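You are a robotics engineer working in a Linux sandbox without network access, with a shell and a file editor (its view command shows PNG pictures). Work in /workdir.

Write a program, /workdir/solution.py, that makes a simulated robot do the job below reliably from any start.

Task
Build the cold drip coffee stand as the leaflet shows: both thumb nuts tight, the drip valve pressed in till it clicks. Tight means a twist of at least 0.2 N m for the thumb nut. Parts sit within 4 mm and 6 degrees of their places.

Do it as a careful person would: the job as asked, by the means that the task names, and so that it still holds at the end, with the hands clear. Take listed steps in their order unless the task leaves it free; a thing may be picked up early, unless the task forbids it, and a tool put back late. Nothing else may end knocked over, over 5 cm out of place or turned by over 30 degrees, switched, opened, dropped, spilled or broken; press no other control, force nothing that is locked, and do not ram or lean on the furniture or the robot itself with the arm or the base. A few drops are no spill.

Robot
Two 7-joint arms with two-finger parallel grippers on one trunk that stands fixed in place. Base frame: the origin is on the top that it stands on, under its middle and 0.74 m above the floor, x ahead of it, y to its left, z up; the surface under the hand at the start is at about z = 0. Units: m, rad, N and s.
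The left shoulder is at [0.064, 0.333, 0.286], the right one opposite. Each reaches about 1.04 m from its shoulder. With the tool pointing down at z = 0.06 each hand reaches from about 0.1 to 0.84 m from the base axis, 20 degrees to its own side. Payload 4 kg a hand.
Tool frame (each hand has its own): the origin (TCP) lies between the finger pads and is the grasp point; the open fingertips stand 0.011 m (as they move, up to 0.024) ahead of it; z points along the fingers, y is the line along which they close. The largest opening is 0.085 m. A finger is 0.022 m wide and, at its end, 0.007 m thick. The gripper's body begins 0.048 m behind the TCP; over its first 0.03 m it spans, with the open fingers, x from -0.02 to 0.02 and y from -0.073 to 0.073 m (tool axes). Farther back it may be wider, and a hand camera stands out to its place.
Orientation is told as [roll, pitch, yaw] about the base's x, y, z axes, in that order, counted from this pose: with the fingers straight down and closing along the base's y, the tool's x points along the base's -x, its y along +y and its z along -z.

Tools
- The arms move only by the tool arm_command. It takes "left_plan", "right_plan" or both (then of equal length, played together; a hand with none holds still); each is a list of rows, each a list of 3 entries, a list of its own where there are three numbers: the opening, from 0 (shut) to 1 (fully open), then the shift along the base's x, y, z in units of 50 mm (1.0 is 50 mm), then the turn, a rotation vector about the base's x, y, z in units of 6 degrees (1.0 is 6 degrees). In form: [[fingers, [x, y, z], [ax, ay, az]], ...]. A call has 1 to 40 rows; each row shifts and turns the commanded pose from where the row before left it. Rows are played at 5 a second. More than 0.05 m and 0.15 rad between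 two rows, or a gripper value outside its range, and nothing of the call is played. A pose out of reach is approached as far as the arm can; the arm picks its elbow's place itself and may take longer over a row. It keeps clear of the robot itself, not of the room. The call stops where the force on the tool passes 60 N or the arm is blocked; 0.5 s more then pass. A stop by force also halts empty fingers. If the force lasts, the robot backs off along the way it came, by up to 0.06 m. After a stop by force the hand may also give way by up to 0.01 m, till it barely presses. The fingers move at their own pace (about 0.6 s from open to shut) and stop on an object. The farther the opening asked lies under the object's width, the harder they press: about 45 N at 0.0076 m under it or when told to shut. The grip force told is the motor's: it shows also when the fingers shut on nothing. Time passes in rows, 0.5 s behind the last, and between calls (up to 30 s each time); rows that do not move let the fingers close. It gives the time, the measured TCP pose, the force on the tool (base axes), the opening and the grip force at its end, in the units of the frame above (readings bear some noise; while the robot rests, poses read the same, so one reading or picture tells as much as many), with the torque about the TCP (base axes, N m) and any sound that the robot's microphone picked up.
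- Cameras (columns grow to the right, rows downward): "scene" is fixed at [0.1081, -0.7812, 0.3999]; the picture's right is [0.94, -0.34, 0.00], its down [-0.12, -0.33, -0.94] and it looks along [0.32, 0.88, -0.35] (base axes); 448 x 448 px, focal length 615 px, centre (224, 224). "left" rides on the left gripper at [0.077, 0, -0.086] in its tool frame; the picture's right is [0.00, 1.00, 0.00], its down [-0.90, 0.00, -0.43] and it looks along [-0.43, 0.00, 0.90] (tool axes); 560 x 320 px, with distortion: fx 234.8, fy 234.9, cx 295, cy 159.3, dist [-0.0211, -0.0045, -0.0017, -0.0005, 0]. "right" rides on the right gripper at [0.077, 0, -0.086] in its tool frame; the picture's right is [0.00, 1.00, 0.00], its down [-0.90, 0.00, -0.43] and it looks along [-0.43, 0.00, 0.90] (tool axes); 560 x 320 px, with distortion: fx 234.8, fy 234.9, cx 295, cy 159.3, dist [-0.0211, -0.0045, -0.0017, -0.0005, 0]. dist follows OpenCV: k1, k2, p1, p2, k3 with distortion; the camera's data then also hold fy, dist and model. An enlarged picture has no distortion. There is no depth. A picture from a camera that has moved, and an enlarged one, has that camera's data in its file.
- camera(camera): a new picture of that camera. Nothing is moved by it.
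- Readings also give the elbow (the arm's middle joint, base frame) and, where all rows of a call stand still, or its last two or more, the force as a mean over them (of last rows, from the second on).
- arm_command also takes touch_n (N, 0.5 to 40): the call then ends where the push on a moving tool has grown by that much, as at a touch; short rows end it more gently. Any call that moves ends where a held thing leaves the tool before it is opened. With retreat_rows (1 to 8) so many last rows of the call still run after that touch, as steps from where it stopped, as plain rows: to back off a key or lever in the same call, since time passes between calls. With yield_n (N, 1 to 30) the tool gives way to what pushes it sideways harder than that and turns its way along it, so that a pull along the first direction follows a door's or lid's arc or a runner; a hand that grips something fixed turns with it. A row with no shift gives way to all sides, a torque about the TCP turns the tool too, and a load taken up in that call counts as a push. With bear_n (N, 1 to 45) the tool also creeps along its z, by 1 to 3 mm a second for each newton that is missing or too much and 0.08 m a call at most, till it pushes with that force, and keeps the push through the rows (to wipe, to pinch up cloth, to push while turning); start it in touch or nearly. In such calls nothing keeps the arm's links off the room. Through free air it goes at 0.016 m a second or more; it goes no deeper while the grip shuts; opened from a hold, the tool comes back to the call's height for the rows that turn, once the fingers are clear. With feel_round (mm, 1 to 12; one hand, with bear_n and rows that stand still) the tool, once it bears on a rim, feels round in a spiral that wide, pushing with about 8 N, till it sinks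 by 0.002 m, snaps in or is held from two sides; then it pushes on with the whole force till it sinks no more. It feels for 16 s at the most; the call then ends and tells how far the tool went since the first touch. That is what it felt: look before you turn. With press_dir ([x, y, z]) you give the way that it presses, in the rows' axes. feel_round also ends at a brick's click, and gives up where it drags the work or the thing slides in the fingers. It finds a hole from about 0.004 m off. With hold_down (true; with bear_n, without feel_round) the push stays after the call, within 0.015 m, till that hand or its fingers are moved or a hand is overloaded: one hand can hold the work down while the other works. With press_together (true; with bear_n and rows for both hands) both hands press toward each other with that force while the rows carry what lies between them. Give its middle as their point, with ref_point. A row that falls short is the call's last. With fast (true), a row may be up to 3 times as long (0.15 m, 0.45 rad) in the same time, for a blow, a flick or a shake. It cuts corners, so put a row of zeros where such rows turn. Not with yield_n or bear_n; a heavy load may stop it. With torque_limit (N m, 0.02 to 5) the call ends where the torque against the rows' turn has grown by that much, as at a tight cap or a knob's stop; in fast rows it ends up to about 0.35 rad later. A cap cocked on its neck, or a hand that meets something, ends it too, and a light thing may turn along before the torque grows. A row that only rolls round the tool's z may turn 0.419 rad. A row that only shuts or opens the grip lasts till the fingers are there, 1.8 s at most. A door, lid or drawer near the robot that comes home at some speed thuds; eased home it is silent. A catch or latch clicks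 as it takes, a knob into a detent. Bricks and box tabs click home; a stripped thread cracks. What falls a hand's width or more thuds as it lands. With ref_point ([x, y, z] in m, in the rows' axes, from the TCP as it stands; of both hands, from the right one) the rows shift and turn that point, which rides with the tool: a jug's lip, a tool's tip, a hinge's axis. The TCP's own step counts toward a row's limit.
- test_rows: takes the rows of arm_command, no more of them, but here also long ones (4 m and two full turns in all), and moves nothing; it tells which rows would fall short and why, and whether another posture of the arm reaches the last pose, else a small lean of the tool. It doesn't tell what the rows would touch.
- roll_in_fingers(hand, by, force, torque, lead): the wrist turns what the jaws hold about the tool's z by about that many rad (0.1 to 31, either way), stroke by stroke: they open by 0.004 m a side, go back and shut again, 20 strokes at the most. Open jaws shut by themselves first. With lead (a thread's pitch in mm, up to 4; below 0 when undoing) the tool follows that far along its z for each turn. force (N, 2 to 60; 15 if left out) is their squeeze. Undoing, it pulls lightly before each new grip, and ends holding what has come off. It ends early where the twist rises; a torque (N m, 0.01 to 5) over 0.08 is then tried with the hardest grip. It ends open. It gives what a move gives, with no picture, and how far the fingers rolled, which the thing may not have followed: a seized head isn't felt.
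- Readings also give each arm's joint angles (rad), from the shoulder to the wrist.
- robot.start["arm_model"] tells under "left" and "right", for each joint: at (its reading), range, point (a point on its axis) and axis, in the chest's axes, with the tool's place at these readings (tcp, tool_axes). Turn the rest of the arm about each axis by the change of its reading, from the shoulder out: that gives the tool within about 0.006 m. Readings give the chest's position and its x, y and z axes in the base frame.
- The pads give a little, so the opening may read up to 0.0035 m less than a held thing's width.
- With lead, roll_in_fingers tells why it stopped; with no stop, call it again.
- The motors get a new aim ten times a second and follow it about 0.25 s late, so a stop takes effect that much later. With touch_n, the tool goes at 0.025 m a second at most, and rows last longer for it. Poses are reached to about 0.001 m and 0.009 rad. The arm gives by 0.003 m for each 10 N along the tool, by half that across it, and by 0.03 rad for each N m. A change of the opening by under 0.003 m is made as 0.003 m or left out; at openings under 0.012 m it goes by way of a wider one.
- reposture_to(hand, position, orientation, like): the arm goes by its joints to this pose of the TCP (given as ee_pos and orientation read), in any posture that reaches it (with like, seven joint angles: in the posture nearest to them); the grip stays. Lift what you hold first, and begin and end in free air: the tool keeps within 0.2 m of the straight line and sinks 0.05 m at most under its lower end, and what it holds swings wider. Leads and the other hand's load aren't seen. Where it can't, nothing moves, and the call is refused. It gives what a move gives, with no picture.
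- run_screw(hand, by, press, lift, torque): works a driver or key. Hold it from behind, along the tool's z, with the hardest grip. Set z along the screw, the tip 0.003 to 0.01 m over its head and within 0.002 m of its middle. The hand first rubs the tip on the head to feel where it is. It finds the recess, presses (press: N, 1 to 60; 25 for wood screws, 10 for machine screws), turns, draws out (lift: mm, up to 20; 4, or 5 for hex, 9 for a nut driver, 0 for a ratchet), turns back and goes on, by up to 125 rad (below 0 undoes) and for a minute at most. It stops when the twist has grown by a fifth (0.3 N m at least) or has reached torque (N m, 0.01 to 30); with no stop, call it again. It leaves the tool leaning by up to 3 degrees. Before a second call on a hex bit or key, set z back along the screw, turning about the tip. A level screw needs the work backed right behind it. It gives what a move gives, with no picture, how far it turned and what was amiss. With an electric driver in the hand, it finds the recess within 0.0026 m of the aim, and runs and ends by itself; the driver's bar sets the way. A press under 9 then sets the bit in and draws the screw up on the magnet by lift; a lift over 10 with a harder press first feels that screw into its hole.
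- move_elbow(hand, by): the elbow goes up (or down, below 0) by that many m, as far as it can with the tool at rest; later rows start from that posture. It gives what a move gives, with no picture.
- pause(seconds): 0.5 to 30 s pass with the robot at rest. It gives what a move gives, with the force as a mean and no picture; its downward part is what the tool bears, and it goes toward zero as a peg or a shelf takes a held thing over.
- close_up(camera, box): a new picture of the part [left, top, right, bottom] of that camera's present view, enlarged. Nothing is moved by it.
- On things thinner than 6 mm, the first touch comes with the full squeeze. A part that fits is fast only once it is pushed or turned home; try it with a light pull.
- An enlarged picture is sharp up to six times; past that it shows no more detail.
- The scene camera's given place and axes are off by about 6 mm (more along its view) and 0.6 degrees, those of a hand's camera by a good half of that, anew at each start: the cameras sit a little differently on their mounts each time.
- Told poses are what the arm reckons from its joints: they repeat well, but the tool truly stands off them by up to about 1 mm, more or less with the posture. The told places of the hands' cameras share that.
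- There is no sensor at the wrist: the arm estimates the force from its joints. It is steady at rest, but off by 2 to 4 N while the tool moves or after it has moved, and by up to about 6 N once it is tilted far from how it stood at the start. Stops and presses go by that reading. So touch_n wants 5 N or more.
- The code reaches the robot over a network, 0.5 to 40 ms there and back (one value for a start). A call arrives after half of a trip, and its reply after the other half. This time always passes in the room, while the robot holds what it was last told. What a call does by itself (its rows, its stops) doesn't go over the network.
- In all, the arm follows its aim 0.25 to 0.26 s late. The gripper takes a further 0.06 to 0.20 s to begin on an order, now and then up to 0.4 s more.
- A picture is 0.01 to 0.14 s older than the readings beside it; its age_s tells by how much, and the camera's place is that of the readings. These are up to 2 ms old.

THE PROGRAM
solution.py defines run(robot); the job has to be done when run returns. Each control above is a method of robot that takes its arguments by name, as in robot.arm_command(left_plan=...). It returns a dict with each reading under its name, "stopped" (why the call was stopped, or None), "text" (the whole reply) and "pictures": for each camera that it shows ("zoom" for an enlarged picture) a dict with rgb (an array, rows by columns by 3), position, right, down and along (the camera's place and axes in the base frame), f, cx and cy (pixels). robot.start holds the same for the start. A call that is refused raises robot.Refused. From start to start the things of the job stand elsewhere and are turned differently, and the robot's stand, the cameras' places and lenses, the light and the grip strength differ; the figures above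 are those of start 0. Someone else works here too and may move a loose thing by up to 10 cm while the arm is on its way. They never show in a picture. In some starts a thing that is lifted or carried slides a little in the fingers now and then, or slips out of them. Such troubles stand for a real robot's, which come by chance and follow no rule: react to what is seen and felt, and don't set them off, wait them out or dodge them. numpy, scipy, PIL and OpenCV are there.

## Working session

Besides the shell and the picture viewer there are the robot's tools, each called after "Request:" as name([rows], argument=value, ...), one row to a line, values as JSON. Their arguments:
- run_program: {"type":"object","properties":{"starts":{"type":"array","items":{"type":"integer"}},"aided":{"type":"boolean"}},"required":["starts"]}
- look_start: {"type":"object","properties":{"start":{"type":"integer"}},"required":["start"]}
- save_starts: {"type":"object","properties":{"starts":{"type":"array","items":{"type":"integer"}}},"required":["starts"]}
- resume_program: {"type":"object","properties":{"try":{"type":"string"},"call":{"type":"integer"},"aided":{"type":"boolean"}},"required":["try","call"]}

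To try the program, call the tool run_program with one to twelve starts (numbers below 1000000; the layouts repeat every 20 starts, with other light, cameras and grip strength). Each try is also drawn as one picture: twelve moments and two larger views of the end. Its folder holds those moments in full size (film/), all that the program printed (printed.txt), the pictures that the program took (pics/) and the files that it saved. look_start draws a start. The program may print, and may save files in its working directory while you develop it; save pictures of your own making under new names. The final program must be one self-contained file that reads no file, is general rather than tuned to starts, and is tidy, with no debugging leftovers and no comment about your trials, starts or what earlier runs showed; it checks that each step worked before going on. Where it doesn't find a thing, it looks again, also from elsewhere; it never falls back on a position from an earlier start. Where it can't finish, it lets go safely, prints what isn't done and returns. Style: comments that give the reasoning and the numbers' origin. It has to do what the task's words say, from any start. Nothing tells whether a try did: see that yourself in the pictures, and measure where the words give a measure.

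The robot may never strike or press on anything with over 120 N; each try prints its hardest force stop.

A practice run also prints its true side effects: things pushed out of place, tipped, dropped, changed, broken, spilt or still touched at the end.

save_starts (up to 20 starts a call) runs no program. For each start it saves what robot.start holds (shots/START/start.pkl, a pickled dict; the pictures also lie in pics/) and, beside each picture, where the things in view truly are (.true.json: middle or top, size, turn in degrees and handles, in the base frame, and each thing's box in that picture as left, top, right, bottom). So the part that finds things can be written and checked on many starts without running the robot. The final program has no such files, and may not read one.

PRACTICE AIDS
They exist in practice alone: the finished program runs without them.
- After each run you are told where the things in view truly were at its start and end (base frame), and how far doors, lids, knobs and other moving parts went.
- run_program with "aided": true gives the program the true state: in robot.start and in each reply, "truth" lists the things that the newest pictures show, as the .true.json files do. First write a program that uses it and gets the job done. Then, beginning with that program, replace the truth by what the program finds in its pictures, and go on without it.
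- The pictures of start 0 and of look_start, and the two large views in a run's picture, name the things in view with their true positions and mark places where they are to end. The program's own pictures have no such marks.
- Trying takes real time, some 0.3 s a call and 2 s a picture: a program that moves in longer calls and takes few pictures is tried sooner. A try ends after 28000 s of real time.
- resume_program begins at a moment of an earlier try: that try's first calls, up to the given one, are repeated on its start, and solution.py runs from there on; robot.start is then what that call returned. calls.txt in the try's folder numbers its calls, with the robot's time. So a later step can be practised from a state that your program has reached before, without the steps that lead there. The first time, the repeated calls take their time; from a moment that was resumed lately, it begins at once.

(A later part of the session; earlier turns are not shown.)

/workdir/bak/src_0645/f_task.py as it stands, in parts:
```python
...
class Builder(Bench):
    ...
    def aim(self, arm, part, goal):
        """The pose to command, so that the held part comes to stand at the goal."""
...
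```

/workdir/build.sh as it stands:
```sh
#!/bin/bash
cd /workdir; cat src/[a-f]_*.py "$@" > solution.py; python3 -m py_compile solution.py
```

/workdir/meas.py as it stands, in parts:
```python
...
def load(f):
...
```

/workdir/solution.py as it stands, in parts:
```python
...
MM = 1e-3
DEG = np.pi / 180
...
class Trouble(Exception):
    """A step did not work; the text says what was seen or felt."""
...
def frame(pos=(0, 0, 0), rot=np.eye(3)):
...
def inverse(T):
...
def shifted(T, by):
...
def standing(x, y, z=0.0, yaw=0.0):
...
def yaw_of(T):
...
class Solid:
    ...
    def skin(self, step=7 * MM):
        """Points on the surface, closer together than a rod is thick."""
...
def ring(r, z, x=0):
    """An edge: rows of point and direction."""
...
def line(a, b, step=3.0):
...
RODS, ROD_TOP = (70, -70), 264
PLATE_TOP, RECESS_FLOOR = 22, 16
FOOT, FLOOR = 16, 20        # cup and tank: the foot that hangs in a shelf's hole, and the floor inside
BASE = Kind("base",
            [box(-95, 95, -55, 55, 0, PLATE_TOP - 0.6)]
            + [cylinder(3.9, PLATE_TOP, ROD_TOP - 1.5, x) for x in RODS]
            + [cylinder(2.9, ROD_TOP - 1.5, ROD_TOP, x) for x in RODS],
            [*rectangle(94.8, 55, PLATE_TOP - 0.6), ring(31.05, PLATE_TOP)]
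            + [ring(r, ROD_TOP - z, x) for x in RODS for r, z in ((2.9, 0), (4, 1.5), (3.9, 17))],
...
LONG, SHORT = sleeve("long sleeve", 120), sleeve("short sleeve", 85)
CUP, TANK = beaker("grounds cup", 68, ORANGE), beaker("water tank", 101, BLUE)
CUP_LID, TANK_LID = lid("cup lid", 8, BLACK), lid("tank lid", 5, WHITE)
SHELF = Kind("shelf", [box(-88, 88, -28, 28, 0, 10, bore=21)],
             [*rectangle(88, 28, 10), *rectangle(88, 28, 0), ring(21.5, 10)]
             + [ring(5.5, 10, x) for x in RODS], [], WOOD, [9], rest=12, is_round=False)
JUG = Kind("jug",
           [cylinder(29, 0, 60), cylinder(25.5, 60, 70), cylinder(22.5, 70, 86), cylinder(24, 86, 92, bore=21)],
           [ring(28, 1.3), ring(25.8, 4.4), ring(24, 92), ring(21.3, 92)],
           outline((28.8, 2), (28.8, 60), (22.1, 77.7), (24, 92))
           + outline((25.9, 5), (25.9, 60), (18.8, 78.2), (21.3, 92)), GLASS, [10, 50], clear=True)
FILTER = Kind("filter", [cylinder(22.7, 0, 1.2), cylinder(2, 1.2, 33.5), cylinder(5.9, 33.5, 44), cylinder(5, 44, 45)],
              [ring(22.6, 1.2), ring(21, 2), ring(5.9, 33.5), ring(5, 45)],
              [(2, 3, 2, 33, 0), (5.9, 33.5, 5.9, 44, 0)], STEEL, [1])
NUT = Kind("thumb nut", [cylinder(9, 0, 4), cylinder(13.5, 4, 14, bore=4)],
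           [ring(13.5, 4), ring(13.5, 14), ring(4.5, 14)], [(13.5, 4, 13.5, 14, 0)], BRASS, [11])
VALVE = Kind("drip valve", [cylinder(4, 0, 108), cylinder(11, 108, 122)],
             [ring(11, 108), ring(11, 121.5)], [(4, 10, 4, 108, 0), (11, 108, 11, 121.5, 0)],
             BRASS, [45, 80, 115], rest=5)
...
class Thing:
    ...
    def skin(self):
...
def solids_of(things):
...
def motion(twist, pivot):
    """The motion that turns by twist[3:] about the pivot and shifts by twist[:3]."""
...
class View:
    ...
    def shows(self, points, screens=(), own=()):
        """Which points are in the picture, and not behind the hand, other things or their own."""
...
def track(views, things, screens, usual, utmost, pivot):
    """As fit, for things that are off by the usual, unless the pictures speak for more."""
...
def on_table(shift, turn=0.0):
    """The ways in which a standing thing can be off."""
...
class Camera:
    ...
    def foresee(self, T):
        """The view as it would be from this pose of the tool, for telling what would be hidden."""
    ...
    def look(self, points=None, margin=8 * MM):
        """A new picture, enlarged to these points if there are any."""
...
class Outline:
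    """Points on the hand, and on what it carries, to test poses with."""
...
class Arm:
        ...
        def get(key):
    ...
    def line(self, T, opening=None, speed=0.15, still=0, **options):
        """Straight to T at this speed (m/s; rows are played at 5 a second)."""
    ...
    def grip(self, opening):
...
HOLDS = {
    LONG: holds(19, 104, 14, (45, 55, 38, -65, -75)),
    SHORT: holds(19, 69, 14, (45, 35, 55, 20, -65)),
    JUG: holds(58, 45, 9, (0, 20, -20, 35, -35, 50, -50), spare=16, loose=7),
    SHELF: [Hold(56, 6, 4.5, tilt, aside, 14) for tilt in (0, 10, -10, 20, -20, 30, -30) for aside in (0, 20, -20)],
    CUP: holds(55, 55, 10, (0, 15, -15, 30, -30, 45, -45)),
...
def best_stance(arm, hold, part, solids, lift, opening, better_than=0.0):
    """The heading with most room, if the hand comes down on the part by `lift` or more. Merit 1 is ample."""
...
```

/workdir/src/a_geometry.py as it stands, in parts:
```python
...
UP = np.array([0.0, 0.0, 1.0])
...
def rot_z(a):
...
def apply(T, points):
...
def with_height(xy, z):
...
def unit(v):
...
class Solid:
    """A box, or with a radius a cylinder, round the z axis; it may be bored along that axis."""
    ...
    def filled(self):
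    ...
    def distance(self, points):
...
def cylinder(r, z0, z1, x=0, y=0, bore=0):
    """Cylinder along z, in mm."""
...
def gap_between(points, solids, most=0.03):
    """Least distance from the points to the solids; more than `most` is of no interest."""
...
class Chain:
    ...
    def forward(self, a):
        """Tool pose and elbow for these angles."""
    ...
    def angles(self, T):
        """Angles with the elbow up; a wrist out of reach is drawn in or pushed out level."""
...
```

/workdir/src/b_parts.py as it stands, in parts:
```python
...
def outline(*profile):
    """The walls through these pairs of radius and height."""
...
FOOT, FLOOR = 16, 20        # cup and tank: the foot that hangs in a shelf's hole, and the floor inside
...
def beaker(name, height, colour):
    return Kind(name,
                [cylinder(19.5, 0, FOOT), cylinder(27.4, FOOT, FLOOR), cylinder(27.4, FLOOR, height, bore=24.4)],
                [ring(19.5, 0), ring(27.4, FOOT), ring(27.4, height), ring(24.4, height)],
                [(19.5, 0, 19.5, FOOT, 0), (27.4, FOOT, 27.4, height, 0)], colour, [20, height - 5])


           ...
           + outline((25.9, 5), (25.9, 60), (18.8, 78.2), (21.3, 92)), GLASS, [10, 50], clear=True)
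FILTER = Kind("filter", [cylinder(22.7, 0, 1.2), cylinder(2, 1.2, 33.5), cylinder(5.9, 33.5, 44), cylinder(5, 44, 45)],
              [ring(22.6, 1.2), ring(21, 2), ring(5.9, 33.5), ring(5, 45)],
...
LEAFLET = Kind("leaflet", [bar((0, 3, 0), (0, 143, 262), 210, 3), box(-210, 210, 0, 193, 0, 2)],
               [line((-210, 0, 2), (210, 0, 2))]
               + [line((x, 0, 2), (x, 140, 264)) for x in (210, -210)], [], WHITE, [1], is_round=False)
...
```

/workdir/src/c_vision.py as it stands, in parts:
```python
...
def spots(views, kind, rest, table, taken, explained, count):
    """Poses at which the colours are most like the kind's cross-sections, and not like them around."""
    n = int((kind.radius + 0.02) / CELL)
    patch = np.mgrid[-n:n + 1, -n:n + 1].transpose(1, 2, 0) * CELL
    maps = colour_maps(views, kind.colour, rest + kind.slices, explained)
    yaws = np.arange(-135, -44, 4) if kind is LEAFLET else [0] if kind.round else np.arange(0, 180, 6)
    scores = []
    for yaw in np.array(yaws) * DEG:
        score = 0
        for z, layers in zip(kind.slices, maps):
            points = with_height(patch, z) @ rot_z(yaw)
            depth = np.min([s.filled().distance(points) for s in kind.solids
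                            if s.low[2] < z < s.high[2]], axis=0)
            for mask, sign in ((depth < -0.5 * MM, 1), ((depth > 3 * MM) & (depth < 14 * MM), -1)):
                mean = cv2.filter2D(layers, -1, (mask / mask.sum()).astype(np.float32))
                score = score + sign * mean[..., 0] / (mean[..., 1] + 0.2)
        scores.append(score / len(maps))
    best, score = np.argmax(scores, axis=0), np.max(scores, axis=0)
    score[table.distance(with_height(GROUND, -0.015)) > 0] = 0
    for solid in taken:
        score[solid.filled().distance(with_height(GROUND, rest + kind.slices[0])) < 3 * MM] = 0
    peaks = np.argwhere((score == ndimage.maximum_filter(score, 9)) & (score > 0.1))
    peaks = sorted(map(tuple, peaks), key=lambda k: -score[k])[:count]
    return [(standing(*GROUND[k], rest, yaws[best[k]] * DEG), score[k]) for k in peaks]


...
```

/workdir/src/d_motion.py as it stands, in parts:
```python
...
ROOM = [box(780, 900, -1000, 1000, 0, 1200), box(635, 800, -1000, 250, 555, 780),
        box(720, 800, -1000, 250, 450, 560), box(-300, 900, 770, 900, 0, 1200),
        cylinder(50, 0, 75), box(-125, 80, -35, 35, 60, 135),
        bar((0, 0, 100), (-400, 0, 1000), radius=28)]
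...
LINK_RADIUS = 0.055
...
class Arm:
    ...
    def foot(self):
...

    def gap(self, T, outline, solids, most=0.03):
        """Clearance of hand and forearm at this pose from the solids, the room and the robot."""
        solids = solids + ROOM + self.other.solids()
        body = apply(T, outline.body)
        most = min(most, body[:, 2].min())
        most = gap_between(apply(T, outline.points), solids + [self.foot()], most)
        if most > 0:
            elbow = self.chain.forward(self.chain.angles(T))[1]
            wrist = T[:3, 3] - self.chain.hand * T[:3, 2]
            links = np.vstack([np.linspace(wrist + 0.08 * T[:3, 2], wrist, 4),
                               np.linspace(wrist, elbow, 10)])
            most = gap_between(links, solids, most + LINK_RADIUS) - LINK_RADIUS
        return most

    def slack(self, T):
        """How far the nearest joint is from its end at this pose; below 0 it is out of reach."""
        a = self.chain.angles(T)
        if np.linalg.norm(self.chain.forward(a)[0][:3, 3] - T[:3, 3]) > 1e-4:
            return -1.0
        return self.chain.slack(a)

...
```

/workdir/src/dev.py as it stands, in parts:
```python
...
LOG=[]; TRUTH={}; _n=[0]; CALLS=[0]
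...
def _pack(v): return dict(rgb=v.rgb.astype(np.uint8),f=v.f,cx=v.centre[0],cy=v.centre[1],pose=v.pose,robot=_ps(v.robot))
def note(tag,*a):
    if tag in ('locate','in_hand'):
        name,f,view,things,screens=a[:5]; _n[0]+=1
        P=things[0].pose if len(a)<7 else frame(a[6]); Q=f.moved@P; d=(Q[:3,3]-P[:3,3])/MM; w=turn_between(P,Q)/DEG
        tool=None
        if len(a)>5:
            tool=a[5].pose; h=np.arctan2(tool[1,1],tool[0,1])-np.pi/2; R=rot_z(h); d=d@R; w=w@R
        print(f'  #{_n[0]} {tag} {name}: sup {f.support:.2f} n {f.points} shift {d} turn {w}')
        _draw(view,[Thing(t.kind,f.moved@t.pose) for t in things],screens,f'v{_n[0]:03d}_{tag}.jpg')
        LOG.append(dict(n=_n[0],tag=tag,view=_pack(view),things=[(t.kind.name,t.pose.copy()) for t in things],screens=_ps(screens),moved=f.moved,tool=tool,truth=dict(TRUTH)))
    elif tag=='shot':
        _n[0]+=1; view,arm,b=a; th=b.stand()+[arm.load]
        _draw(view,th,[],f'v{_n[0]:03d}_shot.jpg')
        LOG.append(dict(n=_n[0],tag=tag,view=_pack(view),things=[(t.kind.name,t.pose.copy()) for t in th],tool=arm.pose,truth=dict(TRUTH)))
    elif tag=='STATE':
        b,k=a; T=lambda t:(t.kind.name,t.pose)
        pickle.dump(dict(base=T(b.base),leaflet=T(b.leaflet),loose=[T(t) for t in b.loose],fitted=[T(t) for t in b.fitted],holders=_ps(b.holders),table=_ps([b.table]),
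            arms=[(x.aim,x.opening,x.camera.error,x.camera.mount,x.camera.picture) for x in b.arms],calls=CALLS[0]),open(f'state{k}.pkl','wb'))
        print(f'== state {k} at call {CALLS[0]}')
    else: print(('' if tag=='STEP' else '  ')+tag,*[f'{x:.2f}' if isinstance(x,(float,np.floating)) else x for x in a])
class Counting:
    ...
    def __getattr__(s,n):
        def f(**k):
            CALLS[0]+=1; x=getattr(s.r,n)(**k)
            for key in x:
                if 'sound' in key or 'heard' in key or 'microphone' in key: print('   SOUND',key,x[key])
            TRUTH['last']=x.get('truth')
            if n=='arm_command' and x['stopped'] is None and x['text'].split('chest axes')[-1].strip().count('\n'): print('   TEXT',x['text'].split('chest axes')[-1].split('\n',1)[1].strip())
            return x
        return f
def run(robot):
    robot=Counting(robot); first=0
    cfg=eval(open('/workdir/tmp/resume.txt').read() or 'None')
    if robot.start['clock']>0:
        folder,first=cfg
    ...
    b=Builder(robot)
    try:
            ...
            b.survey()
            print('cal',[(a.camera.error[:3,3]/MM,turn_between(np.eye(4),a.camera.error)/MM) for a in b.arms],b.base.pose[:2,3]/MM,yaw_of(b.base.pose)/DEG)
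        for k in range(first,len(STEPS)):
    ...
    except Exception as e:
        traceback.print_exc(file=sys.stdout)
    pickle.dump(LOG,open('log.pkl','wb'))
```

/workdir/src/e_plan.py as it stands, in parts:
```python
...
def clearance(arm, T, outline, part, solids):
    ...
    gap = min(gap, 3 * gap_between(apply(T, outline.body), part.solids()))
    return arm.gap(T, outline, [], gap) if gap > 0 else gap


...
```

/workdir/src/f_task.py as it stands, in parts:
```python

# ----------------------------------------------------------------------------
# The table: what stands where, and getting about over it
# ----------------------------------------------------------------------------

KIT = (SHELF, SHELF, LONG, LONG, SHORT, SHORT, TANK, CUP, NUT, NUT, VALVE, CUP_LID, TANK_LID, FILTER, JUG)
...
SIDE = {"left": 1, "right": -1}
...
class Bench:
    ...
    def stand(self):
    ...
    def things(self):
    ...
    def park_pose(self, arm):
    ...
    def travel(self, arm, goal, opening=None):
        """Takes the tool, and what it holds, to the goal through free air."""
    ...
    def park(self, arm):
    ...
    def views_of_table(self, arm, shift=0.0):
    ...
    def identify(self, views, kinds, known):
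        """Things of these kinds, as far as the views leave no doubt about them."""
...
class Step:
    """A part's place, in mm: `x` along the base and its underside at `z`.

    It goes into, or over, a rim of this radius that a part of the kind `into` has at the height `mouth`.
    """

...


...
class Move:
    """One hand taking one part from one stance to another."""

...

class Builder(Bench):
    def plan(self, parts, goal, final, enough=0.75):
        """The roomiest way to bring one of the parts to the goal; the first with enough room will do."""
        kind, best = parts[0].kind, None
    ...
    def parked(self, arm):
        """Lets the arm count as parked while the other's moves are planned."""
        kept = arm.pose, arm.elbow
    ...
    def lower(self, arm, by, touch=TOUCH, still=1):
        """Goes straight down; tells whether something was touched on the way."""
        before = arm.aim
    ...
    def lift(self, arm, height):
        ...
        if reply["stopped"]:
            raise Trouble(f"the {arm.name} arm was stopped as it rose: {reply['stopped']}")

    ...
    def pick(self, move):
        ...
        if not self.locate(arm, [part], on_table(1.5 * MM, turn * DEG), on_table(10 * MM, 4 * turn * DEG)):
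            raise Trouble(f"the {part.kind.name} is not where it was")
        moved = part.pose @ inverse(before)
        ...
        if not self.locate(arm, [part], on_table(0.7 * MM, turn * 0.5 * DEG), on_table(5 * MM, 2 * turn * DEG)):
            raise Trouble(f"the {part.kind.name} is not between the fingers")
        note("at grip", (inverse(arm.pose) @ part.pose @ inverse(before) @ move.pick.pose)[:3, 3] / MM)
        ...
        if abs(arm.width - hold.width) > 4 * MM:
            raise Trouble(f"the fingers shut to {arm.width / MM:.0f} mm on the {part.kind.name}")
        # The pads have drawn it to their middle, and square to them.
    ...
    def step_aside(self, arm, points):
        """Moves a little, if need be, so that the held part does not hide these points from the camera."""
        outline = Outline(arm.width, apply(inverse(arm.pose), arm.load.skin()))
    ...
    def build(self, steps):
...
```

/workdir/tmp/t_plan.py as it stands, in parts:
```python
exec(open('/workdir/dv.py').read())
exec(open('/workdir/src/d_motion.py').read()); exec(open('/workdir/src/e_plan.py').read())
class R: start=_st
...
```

View /workdir/runs/023_start0/film/10_243s.png

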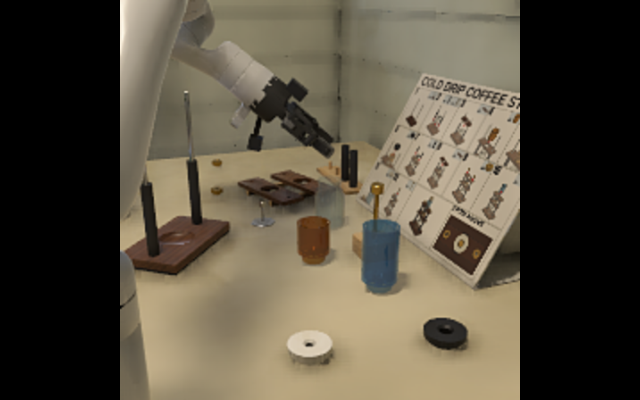

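```bash
cd /workdir && python3 - <<'E'
p='src/d_motion.py'; s=open(p).read()
old=s[s.index("    def gap(self, T, outline, solids, most=0.03):"):s.index("    def slack(self, T):")]
new='''    def link_gap(self, T, solids, most):
        """Clearance of wrist and forearm, at this pose of the tool, from the solids."""
        elbow = self.chain.forward(self.chain.angles(T))[1]
        wrist = T[:3, 3] - self.chain.hand * T[:3, 2]
        axis = unit(np.cross(T[:3, 2], elbow - wrist))      # the wrist's housing bulges along its axis
        links = np.vstack([np.linspace(wrist + 0.08 * T[:3, 2], wrist, 4), np.linspace(wrist, elbow, 10),
                           wrist + 0.02 * axis, wrist - 0.02 * axis])
        return gap_between(links, solids, most + LINK_RADIUS) - LINK_RADIUS

    def gap(self, T, outline, solids, most=0.03):
        """Clearance of hand and forearm at this pose from the solids, the room and the robot."""
        solids = solids + ROOM + self.other.solids()
        most = min(most, apply(T, outline.body)[:, 2].min())
        most = gap_between(apply(T, outline.points), solids + [self.foot()], most)
        return self.link_gap(T, solids, most) if most > 0 else most

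'''
s=s.replace(old,new); open(p,'w').write(s)
p='src/e_plan.py'; s=open(p).read()
s=s.replace("    return arm.gap(T, outline, [], gap) if gap > 0 else gap","    return arm.link_gap(T, solids, arm.gap(T, outline, [], gap)) if gap > 0 else gap")
open(p,'w').write(s)
p='src/c_vision.py'; s=open(p).read()
old=s[s.index("            points = with_height(patch, z) @ rot_z(yaw)"):s.index("            for mask, sign in")]
new='''            points = with_height(patch, z) @ rot_z(yaw)
            depth = np.min([Solid(s.pose, s.half + (kind is not LEAFLET) * UP, s.radius).distance(points)
                            for s in kind.solids if s.low[2] < z < s.high[2]], axis=0)
'''
s=s.replace(old,new); open(p,'w').write(s)
p='src/b_parts.py'; s=open(p).read()
s=s.replace("colour, [20, height - 5])","colour, [FLOOR + 2, height - 5])")
open(p,'w').write(s)
p='src/dev.py'; s=open(p).read()
old=s[s.index("            if n=='arm_command' and x['stopped'] is None"):s.index("            return x")]
new='''            for ln in x['text'].split('\\n'):
                if not ln.startswith(('left_','right_','chest ','clock','stops so far','hardest press','left joints','right joints','picture','truth')) and n!='close_up' and 'changed by as much' not in ln and ln.strip(): print('   TEXT',n,ln[:300])
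'''
s=s.replace(old,new); open(p,'w').write(s)
E
cat tmp/t_plan.py; grep -n "slices" src/*.py
```

```text
exec(open('/workdir/dv.py').read())
exec(open('/workdir/src/d_motion.py').read()); exec(open('/workdir/src/e_plan.py').read())
class R: start=_st
L,Rr=Arm(R,'left'),Arm(R,'right'); L.other=Rr; Rr.other=L
for a,s in ((L,1),(Rr,-1)):
    a.pose=a.aim=tool_pose((0.12,s*0.62,0.42),-s*90*DEG); a.angles=a.chain.angles(a.pose); a.elbow=a.chain.forward(a.angles)[1]
P=19
STEPS=[(LONG,70,P),(LONG,-70,P),(JUG,0,15),(SHELF,0,P+120),(CUP,0,P+116.5),(FILTER,0,P+133.5),(CUP_LID,0,P+177.5),(SHORT,70,P+130),(SHORT,-70,P+130),(SHELF,0,P+215),(NUT,70,P+225),(NUT,-70,P+225),(TANK,0,P+211.5),(TANK_LID,0,P+305.5),(VALVE,0,P+220)]
import os
def world(s):
    fn=f'/workdir/tmp/world_{s}.pkl'
    if not os.path.exists(fn):
        vs,th=calibrated(s,('wide','zoom')); found=[]
        fixed=[cylinder(52,0,335,60,330),cylinder(52,0,335,60,-330),cylinder(50,0,135)]; tab=table_top(vs)
        for kind in (BASE,LEAFLET,SHELF,SHELF,LONG,LONG,SHORT,SHORT,TANK,CUP,NUT,NUT,VALVE,CUP_LID,TANK_LID,FILTER,JUG): found.append(detect(vs,kind,found,tab,fixed)[0])
        pickle.dump([(t.kind.name,t.pose) for t in found],open(fn,'wb'))
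    K={k.name:k for k in list(KN.values())+[LEAFLET]}
    return [Thing(K[n],p) for n,p in pickle.load(open(fn,'rb'))]
if __name__=='__main__':
  for s in map(int,sys.argv[1:]):
    th=world(s); base=th[0]; placed=[]; txt=''; t0=time.time()
    holders=[{LONG:cylinder(32,-10,0),SHORT:cylinder(32,-10,0),SHELF:box(-51,51,-45,45,-12,0),VALVE:cylinder(40,-5,27)}[t.kind].moved(t.pose) for t in th if t.kind.rest]
    for kind,x,z in STEPS:
        goal=Thing(kind,base.pose@frame((x*MM,0,z*MM)))
        top=max(s.high[2] for s in solids_of([base]+placed))
        best=None
        for k,hold in enumerate(HOLDS[kind]):
            for arm in (L,Rr):
                for t in [t for t in th if t.kind is kind and t not in placed]:
                    floor=best[0] if best else 0.0
                    sol=solids_of(o for o in th if o is not t)+holders
                    a=best_stance(arm,hold,t,sol,0.04,hold.opening,floor)
                    if not a: continue
                    b=best_stance(arm,hold,goal,sol,top+0.025-z*MM,hold.width+(3 if kind is FILTER else 10)*MM,floor)
                    if b: best=(min(a.merit,b.merit),arm,hold,t,a,b)
            if best and best[0]>=0.8: break
        t=best[3] if best else [t for t in th if t.kind is kind and t not in placed][0]
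        t.pose=goal.pose; placed.append(t)
        txt+=f' {kind.name[:5]}:'+(f'{best[1].name[0]}{best[2].tilt/DEG:.0f}'+(f'/{best[2].aside/MM:.0f}' if kind is SHELF else '')+('' if best[0]>=0.8 else f'({best[4].merit:.1f},{best[5].merit:.1f})') if best else 'NONE')
    print(s,round(time.time()-t0),txt,flush=True)
src/b_parts.py:48:    `slices` are the heights at which its cross-section is sought by its colour, and
src/b_parts.py:52:    def __init__(self, name, solids, edges, walls, colour, slices, rest=0, is_round=True, clear=False):
src/b_parts.py:54:        self.colour, self.slices, self.rest = colour, np.array(slices) * MM, rest * MM
src/c_vision.py:357:    maps = colour_maps(views, kind.colour, rest + kind.slices, explained)
src/c_vision.py:362:        for z, layers in zip(kind.slices, maps):
src/c_vision.py:373:        score[solid.filled().distance(with_height(GROUND, rest + kind.slices[0])) < 3 * MM] = 0
```

```bash
cd /workdir && python3 - <<'E'
p='src/c_vision.py'; s=open(p).read()
s=s.replace('''            depth = np.min([Solid(s.pose, s.half + (kind is not LEAFLET) * UP, s.radius).distance(points)
                            for s in kind.solids if s.low[2] < z < s.high[2]], axis=0)
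''','''            depth = np.min([s.filled().distance(points) for s in kind.solids
                            if s.low[2] < z < s.high[2]], axis=0)
''')
open(p,'w').write(s)
p='src/b_parts.py'; s=open(p).read()
s=s.replace("[cylinder(22.7, 0, 1.2), cylinder(2, 1.2, 33.5)","[cylinder(22.7, 0, 2), cylinder(2, 2, 33.5)")
open(p,'w').write(s)
E
./build.sh src/dev.py
```

```text
(no output)
```

Request:
run_program(starts=[0], aided=true)

```text
start 0: the program ran to its end; ended at 238 s after 92 calls; force stops 0; side effects: ct jug is still touched; picture: runs/024_start0/film.png
truly, at the start (base frame, m): stand base middle [0.176, 0.121, 0.132], turned -128.0 degrees; long sleeve middle [0.587, 0.453, 0.07], turned -90.0 degrees; short sleeve middle [0.586, 0.353, 0.053], turned -90.0 degrees; stand shelf middle [0.395, 0.323, 0.017], turned -70.0 degrees; long sleeve middle [0.586, 0.403, 0.07], turned -90.0 degrees; short sleeve middle [0.586, 0.303, 0.053], turned -90.0 degrees; stand shelf middle [0.48, 0.353, 0.017], turned -70.0 degrees; coffee jug middle [0.462, 0.129, 0.046], turned 176.0 degrees; grounds cup middle [0.384, -0.002, 0.034], turned 121.0 degrees; water tank middle [0.445, -0.126, 0.051], turned 133.0 degrees; steel filter middle [0.345, 0.188, 0.023], turned 168.0 degrees; cup lid middle [0.465, -0.277, 0.008], turned 30.0 degrees; tank lid middle [0.294, -0.246, 0.008], turned -179.0 degrees; thumb nut middle [0.291, 0.389, 0.007], turned 1.0 degrees; thumb nut middle [0.33, 0.615, 0.007], turned 122.0 degrees; drip valve middle [0.488, -0.019, 0.066], turned -90.0 degrees
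truly, at the end (base frame, m): stand base middle [0.176, 0.121, 0.132], turned -128.0 degrees; long sleeve middle [0.133, 0.065, 0.082], turned 172.0 degrees; short sleeve middle [0.586, 0.354, 0.053], turned -90.0 degrees; stand shelf middle [0.395, 0.323, 0.017], turned -70.0 degrees; long sleeve middle [0.218, 0.177, 0.082], turned -30.0 degrees; short sleeve middle [0.586, 0.304, 0.053], turned -90.0 degrees; stand shelf middle [0.48, 0.353, 0.017], turned -70.0 degrees; coffee jug middle [0.176, 0.121, 0.334], turned -54.0 degrees; grounds cup middle [0.384, -0.002, 0.034], turned 121.0 degrees; water tank middle [0.445, -0.126, 0.051], turned 133.0 degrees; steel filter middle [0.345, 0.188, 0.023], turned 168.0 degrees; cup lid middle [0.465, -0.277, 0.008], turned 30.0 degrees; tank lid middle [0.294, -0.246, 0.008], turned -179.0 degrees; thumb nut middle [0.291, 0.389, 0.007], turned 1.0 degrees; thumb nut middle [0.33, 0.615, 0.007], turned 122.0 degrees; drip valve middle [0.488, -0.019, 0.066], turned -90.0 degrees
 -0.67 -0.06]
  grip 17.70 [ 0.8 -0.3  1.2]
  #3 in_hand long sleeve: sup 0.92 n 86 shift [-0.    0.15 -0.08] turn [-0.   -0.01  0.  ]
  aside [0. 0. 0.] (np.float64(1.0), (np.float64(0.0), np.float64(0.0), np.float64(0.0)))
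  #4 locate base: sup 0.70 n 44 shift [ 0.95 -0.03  0.21] turn [ 0. -0.  0.]
  #5 in_hand long sleeve: sup 0.94 n 86 shift [ 0.21 -0.07 -0.03] turn [-0.   -0.01  0.  ]
  lower 255.26 True [  -0.01    0.89 -247.73] [ 0.5 -0.1  1.9]
  seat [-0.05  0.9  -0.73]
  #7 locate long sleeve: sup 0.87 n 100 shift [ 1.13 -0.46 -0.52] turn [0. 0. 0.]
== state 1 at call 60
STEP long sleeve ('left', 45.0, 0.0, 1.0)
  #8 locate long sleeve: sup 0.86 n 110 shift [0.59 0.45 0.  ] turn [0. 0. 0.]
  lower 48.15 False [ -0.2   -1.03 -48.52] [-0.3  0.3  4.2]
  #9 locate long sleeve: sup 0.91 n 122 shift [0.01 0.07 0.  ] turn [0. 0. 0.]
  at grip [ 0.3   0.76 -0.81]
  grip 18.00 [-0.5  0.3  4.7]
  #10 in_hand long sleeve: sup 0.91 n 86 shift [ 0.15  0.49 -0.03] turn [ 0.  -0.1 -0. ]
  aside [0. 0. 0.] (np.float64(1.0), (np.float64(0.0), np.float64(0.0), np.float64(0.0)))
  #11 locate base: sup 0.87 n 54 shift [0.3  0.43 0.11] turn [ 0. -0. -0.]
  #12 in_hand long sleeve: sup 0.86 n 86 shift [ 0.36 -0.08 -0.12] turn [ 0.   -0.12 -0.  ]
  lower 254.09 True [   0.35   -0.21 -247.09] [-0.7 -0.3  4.5]
  seat [-0.04  0.23 -0.08]
  #14 locate long sleeve: sup 0.87 n 101 shift [ 0.29  0.2  -0.09] turn [0. 0. 0.]
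== state 2 at call 79
STEP jug ('right', 50.0, 0.0, np.float64(0.7140322886402417))
  #15 locate jug: sup 0.48 n 231 shift [0.71 0.94 0.  ] turn [0. 0. 0.]
  lower 111.30 False [  -0.22    0.93 -111.25] [1.8 0.1 0.9]
  #16 locate jug: sup 0.40 n 222 shift [-0.6  -0.01  0.  ] turn [0. 0. 0.]
  at grip [ 0.39 -0.97 -0.39]
  grip 56.40 [ 1.7 -0.2  3.6]
  #17 in_hand jug: sup 0.51 n 185 shift [ 0.    0.12 -0.35] turn [ 0.    0.02 -0.  ]
  aside [0. 0. 0.] (np.float64(0.0), (np.float64(0.0), np.float64(0.0), np.float64(0.0)))
  #18 locate base: sup 0.00 n 0 shift [0. 0. 0.] turn [0. 0. 0.]
Traceback (most recent call last):
  File "solution.py", line 1524, in run
    b.build(STEPS[k:k+1])
    ~~~~~~~^^^^^^^^^^^^^^
  File "solution.py", line 1454, in build
    self.put(move, step)
    ~~~~~~~~^^^^^^^^^^^^
  File "solution.py", line 1402, in put
    goal = self.find_mouth(arm, step, into, goal)
  File "solution.py", line 1386, in find_mouth
    raise Trouble(f"the {into.kind.name} does not show where it was")
<run_path>.Trouble: the base does not show where it was
```

```bash
cd /workdir && cp -r src bak/src_0730 && ls tmp/world_* | tr '\n' ' '; ls runs | tr '\n' ' '; python3 - <<'E'
import pickle
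st=pickle.load(open('/workdir/shots/0/start.pkl','rb'))
print(st.keys()); print(st['text'][:1500])
E
```

```text
tmp/world_24.pkl tmp/world_25.pkl tmp/world_26.pkl tmp/world_27.pkl tmp/world_28.pkl tmp/world_29.pkl tmp/world_30.pkl tmp/world_31.pkl tmp/world_32.pkl tmp/world_33.pkl tmp/world_34.pkl tmp/world_35.pkl tmp/world_36.pkl tmp/world_37.pkl tmp/world_38.pkl tmp/world_39.pkl 002_start1 003_start0 004_start0 005_start0 006_start0 007_start0 008_start0 009_start20 009_start21 009_start22 009_start23 010_start24 010_start25 010_start26 010_start27 010_start28 010_start29 010_start30 010_start31 011_start32 011_start33 011_start34 011_start35 011_start36 011_start37 011_start38 011_start39 012_start24 013_start24 014_start24 015_start24 016_start24 017_start24 018_start24 019_start24 020_start24 021_start24 022_start24 023_start0 024_start0 dict_keys(['stopped', 'text', 'clock', 'left_ee_pos', 'left_orientation', 'left_wrist_force', 'left_ft_torque', 'left_gripper_width', 'left_finger_force', 'left_joint angles', 'left_elbow', 'right_ee_pos', 'right_orientation', 'right_wrist_force', 'right_ft_torque', 'right_gripper_width', 'right_finger_force', 'right_joint angles', 'right_elbow', 'chest position', 'chest axes', 'pictures', 'arm_model'])
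clock: 0.0
left_ee_pos: [0.4298, 0.3326, 0.2532]
left_orientation: [0.0, -0.002, -0.002]
left_wrist_force: [0.0, 0.0, 0.0]
left_ft_torque: [0.0, 0.0, 0.0]
left_gripper_width: 0.0852
left_finger_force: 0.1
left_joint angles: [0.977, 0.44, 1.391, 1.84, -0.457, 1.25, -2.592]
left_elbow: [0.172, 0.1831, 0.6639]
right_ee_pos: [0.4557, -0.0607, 0.2799]
right_orientation: [0.003, 0.0, 0.002]
right_wrist_force: [0.0, 0.0, 0.0]
right_ft_torque: [0.0, 0.0, 0.0]
right_gripper_width: 0.0852
right_finger_force: 0.0
right_joint angles: [0.367, 0.454, -0.36, 1.391, 0.157, 1.323, 2.414]
right_elbow: [0.2323, -0.2702, 0.665]
chest position: [-0.0, 0.0001, 0.2858]
chest axes: [[1.0, -0.0004, 0.0], [0.0004, 1.0, 0.0], [0.0, 0.0, 1.0]]
```

```bash
cd /workdir && python3 - <<'E'
s=open('src/f_task.py').read()
i=s.index("\n\n# ----------------------------------------------------------------------------\n# The job")
open('src/f_task.py','w').write(s[:i])
E
cat > src/g_job.py <<'E'


# ----------------------------------------------------------------------------
# The job
# ----------------------------------------------------------------------------

class Step:
    """A part's place, in mm: `x` along the base and its underside at `z`.

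    It goes into, or over, a rim of this radius that a part of the kind `into` has at the height `mouth`.
    """

    def __init__(self, kind, x, z, into, mouth, radius):
        self.kind, self.into, self.mouth = kind, into, mouth * MM
        self.place = frame((x * MM, 0, z * MM))
        self.rims = np.vstack([ring(radius, mouth - z, at)[:, :3] for at in (RODS if kind is SHELF else [0])])


LOWER = PLATE_TOP + 120 + 10        # the shelves' upper faces
UPPER = LOWER + 85 + 10
CUP_TOP, TANK_TOP = LOWER - FOOT + 68, UPPER - FOOT + 101

STEPS = [*(Step(LONG, x, PLATE_TOP, BASE, ROD_TOP, 4) for x in RODS),
         Step(JUG, 0, RECESS_FLOOR, BASE, PLATE_TOP, 31),
         Step(SHELF, 0, LOWER - 10, BASE, ROD_TOP, 4),
         Step(CUP, 0, LOWER - FOOT, SHELF, LOWER, 21.5),
         Step(FILTER, 0, LOWER - FOOT + FLOOR, CUP, CUP_TOP, 25),
         Step(CUP_LID, 0, CUP_TOP - 7, CUP, CUP_TOP, 25),
         *(Step(SHORT, x, LOWER, BASE, ROD_TOP, 4) for x in RODS),
         Step(SHELF, 0, UPPER - 10, BASE, ROD_TOP, 4),
         *(Step(NUT, x, UPPER, BASE, ROD_TOP, 4) for x in RODS),
         Step(TANK, 0, UPPER - FOOT, SHELF, UPPER, 21.5),
         Step(TANK_LID, 0, TANK_TOP - 7, TANK, TANK_TOP, 25),
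         Step(VALVE, 0, TANK_TOP + 8 - 108, TANK_LID, TANK_TOP + 8, 8)]
TOUCH = 7.0


class Move:
    """One hand taking one part from one stance to another."""

    def __init__(self, arm, hold, part, goal, pick, put):
        self.arm, self.hold, self.part, self.goal, self.pick, self.put = arm, hold, part, goal, pick, put
        self.merit = min(pick.merit, put.merit)


class Planner(Bench):
    def top(self):
        return max(s.high[2] for s in solids_of(self.stand()))

    def goal(self, step):
        """Where the part is to stand. What it goes into has play of its own."""
        goal = self.base.pose @ step.place
        if step.into is not BASE:
            goal[:2, 3] = self.host(step).pose[:2, 3]
        return goal

    def host(self, step):
        return [t for t in self.stand() if t.kind is step.into][-1]

    @contextlib.contextmanager
    def parked(self, arm):
        """Lets the arm count as parked while the other's moves are planned."""
        kept = arm.pose, arm.elbow
        arm.pose = self.park_pose(arm)
        arm.elbow = arm.chain.forward(arm.chain.angles(arm.pose))[1]
        yield
        arm.pose, arm.elbow = kept

    def plan(self, parts, goal, final, least=0.1, without=()):
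        """The roomiest way to bring one of the parts to the goal; the first with enough room will do."""
        kind, best, puts = parts[0].kind, None, {}
        lift = self.top() + 0.025 - goal[2, 3] if final else 0.04
        for hold in HOLDS[kind]:
            for part in parts if hold.final or not final else []:
                solids = self.solids(part, *without)
                for arm in sorted(self.arms, key=lambda arm: -SIDE[arm.name] * (part.pose[1, 3] - 0.03)):
                    with self.parked(arm.other):
                        pick = best_stance(arm, hold, part, solids, 0.04, hold.opening, least)
                        put = pick and best_stance(arm, hold, Thing(kind, goal), solids, lift, hold.release, least)
                    if put:
                        best = Move(arm, hold, part, goal, pick, put)
                        least = best.merit
            if least >= 0.75:
                break
        return best

    def free_spots(self, part):
        """Poses on the table with room round them, those that both arms reach best first."""
        points = np.mgrid[0.2:0.6:0.02, -0.36:0.44:0.02, 0.005:0.006].reshape(3, -1).T
        solids = self.solids(part) + ROOM
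        room = np.min([np.minimum(s.filled().distance(points), s.filled().distance(points + UP * 0.06))
                       for s in solids], axis=0) - part.kind.radius
        merit = np.minimum(room, 0.06) - 0.15 * np.linalg.norm(points[:, :2] - [0.38, 0.03], axis=1)
        merit[room < 0.02] = -np.inf
        while merit.max() > -np.inf:
            point = points[merit.argmax()]
            merit[np.linalg.norm(points - point, axis=1) < 0.07] = -np.inf
            for yaw in (0,) if part.kind.round else (0, 90, 45, 135):
                yield standing(*point[:2], 0, yaw * DEG)

    def plan_relay(self, parts, goal, least):
        """A move to a spot on the table, from which the part can be taken on to the goal."""
        best = None
        for part in parts:
            for spot in itertools.islice(self.free_spots(part), 16):
                onward = self.plan([Thing(part.kind, spot)], goal, True, least, [part])
                move = onward and self.plan([part], spot, False, least)
                if move:
                    best, least = move, min(move.merit, onward.merit)
                    if least >= 0.5:
                        return best
        return best

    def next_move(self, step):
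        """The move that does the step, or one that makes way for that; and whether it is the former."""
        parts, goal = [t for t in self.loose if t.kind is step.kind], self.goal(step)
        move = self.plan(parts, goal, True)
        relay = (not move or move.merit < 0.25) and self.plan_relay(parts, goal, 1.5 * move.merit if move else 0.1)
        if not move and not relay:
            raise Trouble(f"no hand finds room to fit the {step.kind.name}")
        return (relay, False) if relay else (move, True)


class Builder(Planner):
    def locate(self, arm, things, usual, utmost, view=None, pivot=None):
        """How the things stand off their believed pose in a close picture."""
        view = view or arm.camera.look(np.vstack([t.skin() for t in things]), 12 * MM)
        screens = solids_of(t for t in self.things() if t not in things)
        found = track([view], things, screens, usual, utmost, things[0].pose[:3, 3] if pivot is None else pivot)
        note("locate", things[0].kind.name, found, view, things, screens, arm, pivot)
        return found

    def lower(self, arm, by, speed=0.025, touch=TOUCH):
        """Goes straight down; tells whether something was touched on the way."""
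        before = arm.aim
        reply = arm.line(shifted(arm.aim, -UP * by), speed=speed, touch_n=touch, still=1)
        if reply["stopped"]:
            arm.aim = shifted(before, UP * (arm.pose[2, 3] - before[2, 3]))
        note("lower", by / MM, bool(reply["stopped"]), (arm.pose[:3, 3] - before[:3, 3]) / MM, arm.force)
        return bool(reply["stopped"])

    def sink(self, arm, height, speed=0.025):
        """Lowers the held part's underside to this height, or until it bears. Tells if it does.

        The force is only estimated, so a touch counts when a second try gets no further.
        """
        for _ in range(4):
            before = arm.pose[2, 3]
            if not self.lower(arm, arm.load.pose[2, 3] - height, speed):
                return False
            if before - arm.pose[2, 3] < 1.2 * MM:
                break
            speed = CREEP
        return True

    def lift(self, arm, height):
        reply = arm.line(shifted(arm.aim, UP * max(0, height - arm.aim[2, 3])), speed=0.1, still=1)
        if reply["stopped"]:
            raise Trouble(f"the {arm.name} arm was stopped as it rose: {reply['stopped']}")

    def in_hand(self, arm, view=None):
        """Corrects the held part's pose by a close picture: it may slide and swing between the pads."""
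        part, none = arm.load, np.zeros(3)
        x, y, z = arm.pose[:3, :3].T
        slack = np.array([np.r_[6 * MM * x, none], np.r_[6 * MM * z, none], np.r_[none, 4 * DEG * y],
                          np.r_[0.4 * MM * y, none]])
        found = self.locate(arm, [part], slack * [[0.1], [0.1], [0.1], [1]], slack, view,
                            arm.pose[:3, 3] + 0.012 * z)
        if found.support > 0.4:
            part.pose = found.moved @ part.pose

    def pick(self, move):
        arm, hold, part = move.arm, move.hold, move.part
        self.park(arm.other)
        self.travel(arm, move.pick.above, hold.opening)
        turn = (not part.kind.round) * DEG
        found = self.locate(arm, [part], on_table(1.5 * MM, turn), on_table(10 * MM, 4 * turn))
        if found.support < 0.4:
            raise Trouble(f"the {part.kind.name} is not where it was")
        part.pose = found.moved @ part.pose
        arm.line(found.moved @ move.pick.above)
        if self.lower(arm, arm.aim[2, 3] - move.pick.pose[2, 3]):
            raise Trouble(f"the fingers met something on their way to the {part.kind.name}")
        found = self.locate(arm, [part], on_table(0.7 * MM, turn / 2), on_table(5 * MM, 2 * turn))
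        if found.support < 0.33:
            raise Trouble(f"the {part.kind.name} is not between the fingers")
        part.pose = found.moved @ part.pose
        arm.grip(0.0)
        note("grip", arm.width / MM, arm.force)
        if abs(arm.width - hold.width) > 4 * MM:
            raise Trouble(f"the fingers shut to {arm.width / MM:.0f} mm on the {part.kind.name}")
        # The pads have drawn it to their middle, and square to them.
        y = arm.pose[:3, 1]
        part.pose = shifted(part.pose, y * (y @ (arm.pose[:3, 3] - part.pose[:3, 3])))
        if not part.kind.round:
            turn = (np.arctan2(y[1], y[0]) - yaw_of(part.pose)) % np.pi - np.pi / 2
            part.pose = part.pose @ frame(rot=rot_z(turn))
        arm.load, arm.held_width = part, arm.width
        self.lift(arm, move.pick.above[2, 3])
        self.in_hand(arm)

    @staticmethod
    def bringing(arm, goal, height):
        """The tool's pose at which the held part stands upright over the goal, its underside this high."""
        part = arm.load
        yaw = yaw_of(part.pose)
        if not part.kind.round:
            yaw += (yaw_of(goal) - yaw + np.pi / 2) % np.pi - np.pi / 2
        return standing(*goal[:2, 3], height, yaw) @ inverse(part.pose) @ arm.pose

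    def let_go(self, move, goal):
        """Opens the hand, and looks whether the part stays at the goal."""
        arm, part = move.arm, move.part
        arm.load = None
        arm.grip(move.hold.release)
        part.pose = standing(*goal[:3, 3], yaw_of(part.pose if part.kind.round else goal))
        found = self.locate(arm, [part], np.eye(6)[:3] * 0.7 * MM, np.eye(6)[:3] * 5 * MM)
        off = (found.moved @ part.pose - part.pose)[:3, 3]
        self.lift(arm, move.put.above[2, 3])
        part.pose = shifted(part.pose, off * [1, 1, 0])
        return found.support > 0.33 and np.linalg.norm(off) < 4 * MM

    def set_down(self, move):
        arm, goal = move.arm, move.goal
        self.travel(arm, move.put.above)
        self.in_hand(arm)
        arm.line(self.bringing(arm, goal, arm.load.pose[2, 3]))
        if self.sink(arm, goal[2, 3] + 4 * MM) or not self.sink(arm, goal[2, 3] - 5 * MM, CREEP):
            raise Trouble(f"the {move.part.kind.name} does not come to stand on the table")
        if not self.let_go(move, goal):
            raise Trouble(f"the {move.part.kind.name} does not stay where it was set down")

    def step_aside(self, arm, points):
        """Moves a little, if need be, so that the held part does not hide these points from the camera."""
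        outline = Outline(arm.width, apply(inverse(arm.pose), arm.load.skin()))
        side = arm.pose[:3, 1]
        ahead = np.cross(side, UP)
        options = []
        for x, y, z in itertools.product((0, 0.03, 0.06), (0, 0.055, -0.055), (0, 0.03)):
            shift = x * ahead + y * side + z * UP
            T = shifted(arm.aim, shift)
            if arm.slack(T) > 0.03 and arm.gap(T, outline, self.solids(arm.load)) > 12 * MM:
                hiding = Thing(arm.load.kind, shifted(arm.load.pose, shift)).solids()
                seen = arm.camera.foresee(T).shows(np.vstack([points + UP * 2 * MM, points + 5 * MM * ahead]), hiding)
                options.append((seen.mean() - 2 * np.linalg.norm(shift), tuple(shift)))
        shift = np.array(max(options, default=(0, (0, 0, 0)))[1])
        note("aside", shift / MM, max(options, default=(0,))[0])
        if shift.any():
            arm.line(shifted(arm.aim, shift), still=1)

    def find_stand(self, arm, step):
        """Checks that the stand is where it was, and corrects its pose by what shows of it."""
        tips = apply(self.base.pose, [(x * MM, 0, z * MM) for x in RODS for z in (LOWER, ROD_TOP)])
        points = np.vstack([tips, apply(self.goal(step), step.rims)])
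        view, middle = arm.camera.look(points, 15 * MM), points.mean(0)
        found = self.locate(arm, self.stand(), ARM_ERROR, on_table(10 * MM, 3 * DEG), view, middle)
        if found.support < 0.45:
            raise Trouble("the stand is not where it was")
        for thing in self.stand():
            thing.pose = level(found.moved, middle) @ thing.pose

    def find_mouth(self, arm, step, with_load=False):
        """Looks closely at where the part is to go in, and corrects that by it."""
        rims, host = apply(self.goal(step), step.rims), self.host(step)
        points = [rims + UP * 5 * MM, rims - UP * 22 * MM] + [arm.load.skin()] * with_load
        view, middle = arm.camera.look(np.vstack(points), 12 * MM), rims.mean(0)
        if with_load:
            self.in_hand(arm, view)
        found = self.locate(arm, [host], ARM_ERROR, on_table(4 * MM, (step.kind is SHELF) * DEG), view, middle)
        if found.support > 0.5 and found.points >= 25:
            for thing in self.stand() if host is self.base else [host]:
                thing.pose = level(found.moved, middle) @ thing.pose

    def insert(self, arm, step):
        """Brings the held part down through the mouth until it bears; tells how far above its seat that is."""
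        part, seat = arm.load, step.place[2, 3]
        arm.line(self.bringing(arm, self.goal(step), step.mouth + 4 * MM), speed=0.03, still=1)
        note("shot", arm.camera.look(apply(self.goal(step), step.rims), 20 * MM), arm, self)
        inside = step.mouth - 6 * MM
        if inside > seat + 10 * MM and (self.sink(arm, inside, CREEP) or self.sink(arm, seat + 4 * MM)):
            return part.pose[2, 3] - seat
        self.sink(arm, seat - 5 * MM, CREEP)
        return part.pose[2, 3] - seat

    def put(self, move, step):
        arm, part = move.arm, move.part
        self.travel(arm, move.put.above)
        self.find_stand(arm, step)
        height = part.pose[2, 3]
        if step.kind is not JUG:
            self.step_aside(arm, apply(self.goal(step), step.rims))
            self.find_mouth(arm, step)
        self.in_hand(arm)
        arm.line(self.bringing(arm, self.goal(step), height), still=1)
        if height > step.mouth + 40 * MM and self.sink(arm, step.mouth + 20 * MM):
            raise Trouble(f"the {part.kind.name} met something on its way down")
        self.find_mouth(arm, step, with_load=True)
        short = self.insert(arm, step)
        note("seat", short / MM, (part.pose[:2, 3] - self.goal(step)[:2, 3]) / MM)
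        if step.kind is NUT:
            self.screw(arm, part)
        elif step.kind is VALVE:
            self.lower(arm, 15 * MM, CREEP, touch=35)
            note("valve", (part.pose[:3, 3] - self.goal(step)[:3, 3]) / MM)
        elif abs(short) > 3 * MM:
            note(f"the {part.kind.name} stops {short / MM:.0f} mm short")
        goal = self.goal(step)
        self.loose.remove(part)
        self.fitted.append(part)
        if not self.let_go(move, goal):
            note("NOT SEEN IN PLACE")

    def screw(self, arm, part):
        arm.load = None
        for _ in range(6):
            reply = arm.note(self.robot.roll_in_fingers(hand=arm.name, by=31, force=15, torque=0.3, lead=1.25))
            arm.aim = arm.pose
            note("screw", reply["stopped"], arm.pose[:3, 3] / MM, arm.torque, arm.width / MM, {k: v for k, v in reply.items() if not k.startswith(("left_", "right_", "chest", "text", "truth"))})
            note("shot", arm.camera.look(part.skin(), 20 * MM), arm, self)
            if reply["stopped"]:
                break

    def do(self, step):
        for attempt in range(6):
            move, final = self.next_move(step)
            note("STEP", step.kind.name, final, move.arm.name, move.hold.tilt / DEG, move.hold.aside / MM, move.merit)
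            home = move.part.pose
            try:
                self.pick(move)
            except Trouble as trouble:
                note("TROUBLE", trouble)
                if move.arm.width > 3 * MM and move.arm.opening == 0:
                    self.lower(move.arm, move.arm.pose[2, 3] - move.pick.pose[2, 3])
                move.arm.grip(move.hold.opening)
                move.part.pose = home
                self.lift(move.arm, move.pick.above[2, 3])
                self.review()
                continue
            if final:
                return self.put(move, step)
            self.set_down(move)
        raise Trouble("gave up")

    def review(self):
        views = sum((self.views_of_table(arm) for arm in self.arms), [])
        kinds = [t.kind for t in self.loose]
        self.loose = self.identify(views, kinds, self.stand() + [self.leaflet])
        if len(self.loose) < len(kinds):
            raise Trouble("something is missing")


CREEP = 0.0075
# The hand is not quite where it is told, nor quite so turned.
ARM_ERROR = np.diag([0.8 * MM, 0.8 * MM, 0.4 * MM, 0.1 * DEG, 0.1 * DEG, 0.3 * DEG])


def level(moved, pivot):
    """What of a motion lies in the table's plane."""
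    return motion(np.r_[(apply(moved, pivot) - pivot)[:2], 0, 0, 0, yaw_of(moved)], pivot)
E
cat > build.sh <<'E'
#!/bin/bash
cd /workdir; cat src/[a-h]_*.py "$@" > solution.py; python3 -m py_compile solution.py
E
python3 - <<'E'
p='/workdir/src/dev.py'; s=open(p).read()
s=s.replace("P=things[0].pose if len(a)<7 else frame(a[6])","P=things[0].pose if len(a)<7 or a[6] is None else frame(a[6])")
s=s.replace("print(f'  #{_n[0]} {tag} {name}: sup","say(f'  #{_n[0]} {\"held\" if len(a)>5 and a[5].load is things[0] else tag} {name}{\"+\"*(len(things)>1)}: sup")
s=s.replace("th=b.stand()+[arm.load]","th=b.stand()+[arm.load]*bool(arm.load)")
s=s.replace("        print(f'== state","        say(f'== state")
s=s.replace("    else: print((''","    else: (both if tag[:4].isupper() and tag!='STEP' else say)((''")
s=s.replace("print('   SOUND'","say('   SOUND'").replace("print('   TEXT'","say('   TEXT'")
s=s.replace("b.build(STEPS[k:k+1])","b.do(STEPS[k]); print(k,end=' ')")
s=s.replace("            print('cal'","            say('cal'")
s=s.replace("def note(tag,*a):","""_f=[]
def say(*a):
    if not _f: _f.append(open('notes.txt','w'))
    print(*a,file=_f[0],flush=True)
def both(*a): say(*a); print(*a)
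def note(tag,*a):""")
s=s.replace("traceback.print_exc(file=sys.stdout)","say(traceback.format_exc()); print('ENDED',repr(e))")
s=s.replace("            TRUTH['last']=x.get('truth')","            if x.get('truth'): TRUTH['last']=x['truth']; TL.append((CALLS[0],x.get('clock'),x['truth']))")
s=s.replace("LOG=[];","LOG=[]; TL=[];")
s=s.replace("    pickle.dump(LOG,open('log.pkl','wb'))","    pickle.dump(LOG,open('log.pkl','wb')); pickle.dump(TL,open('truths.pkl','wb'))")
open(p,'w').write(s)
E
./build.sh src/dev.py; df -h /workdir | tail -1; du -sh runs
```

```text
/dev/vda        252G  2.0G   80G   3% /
568M	runs
```

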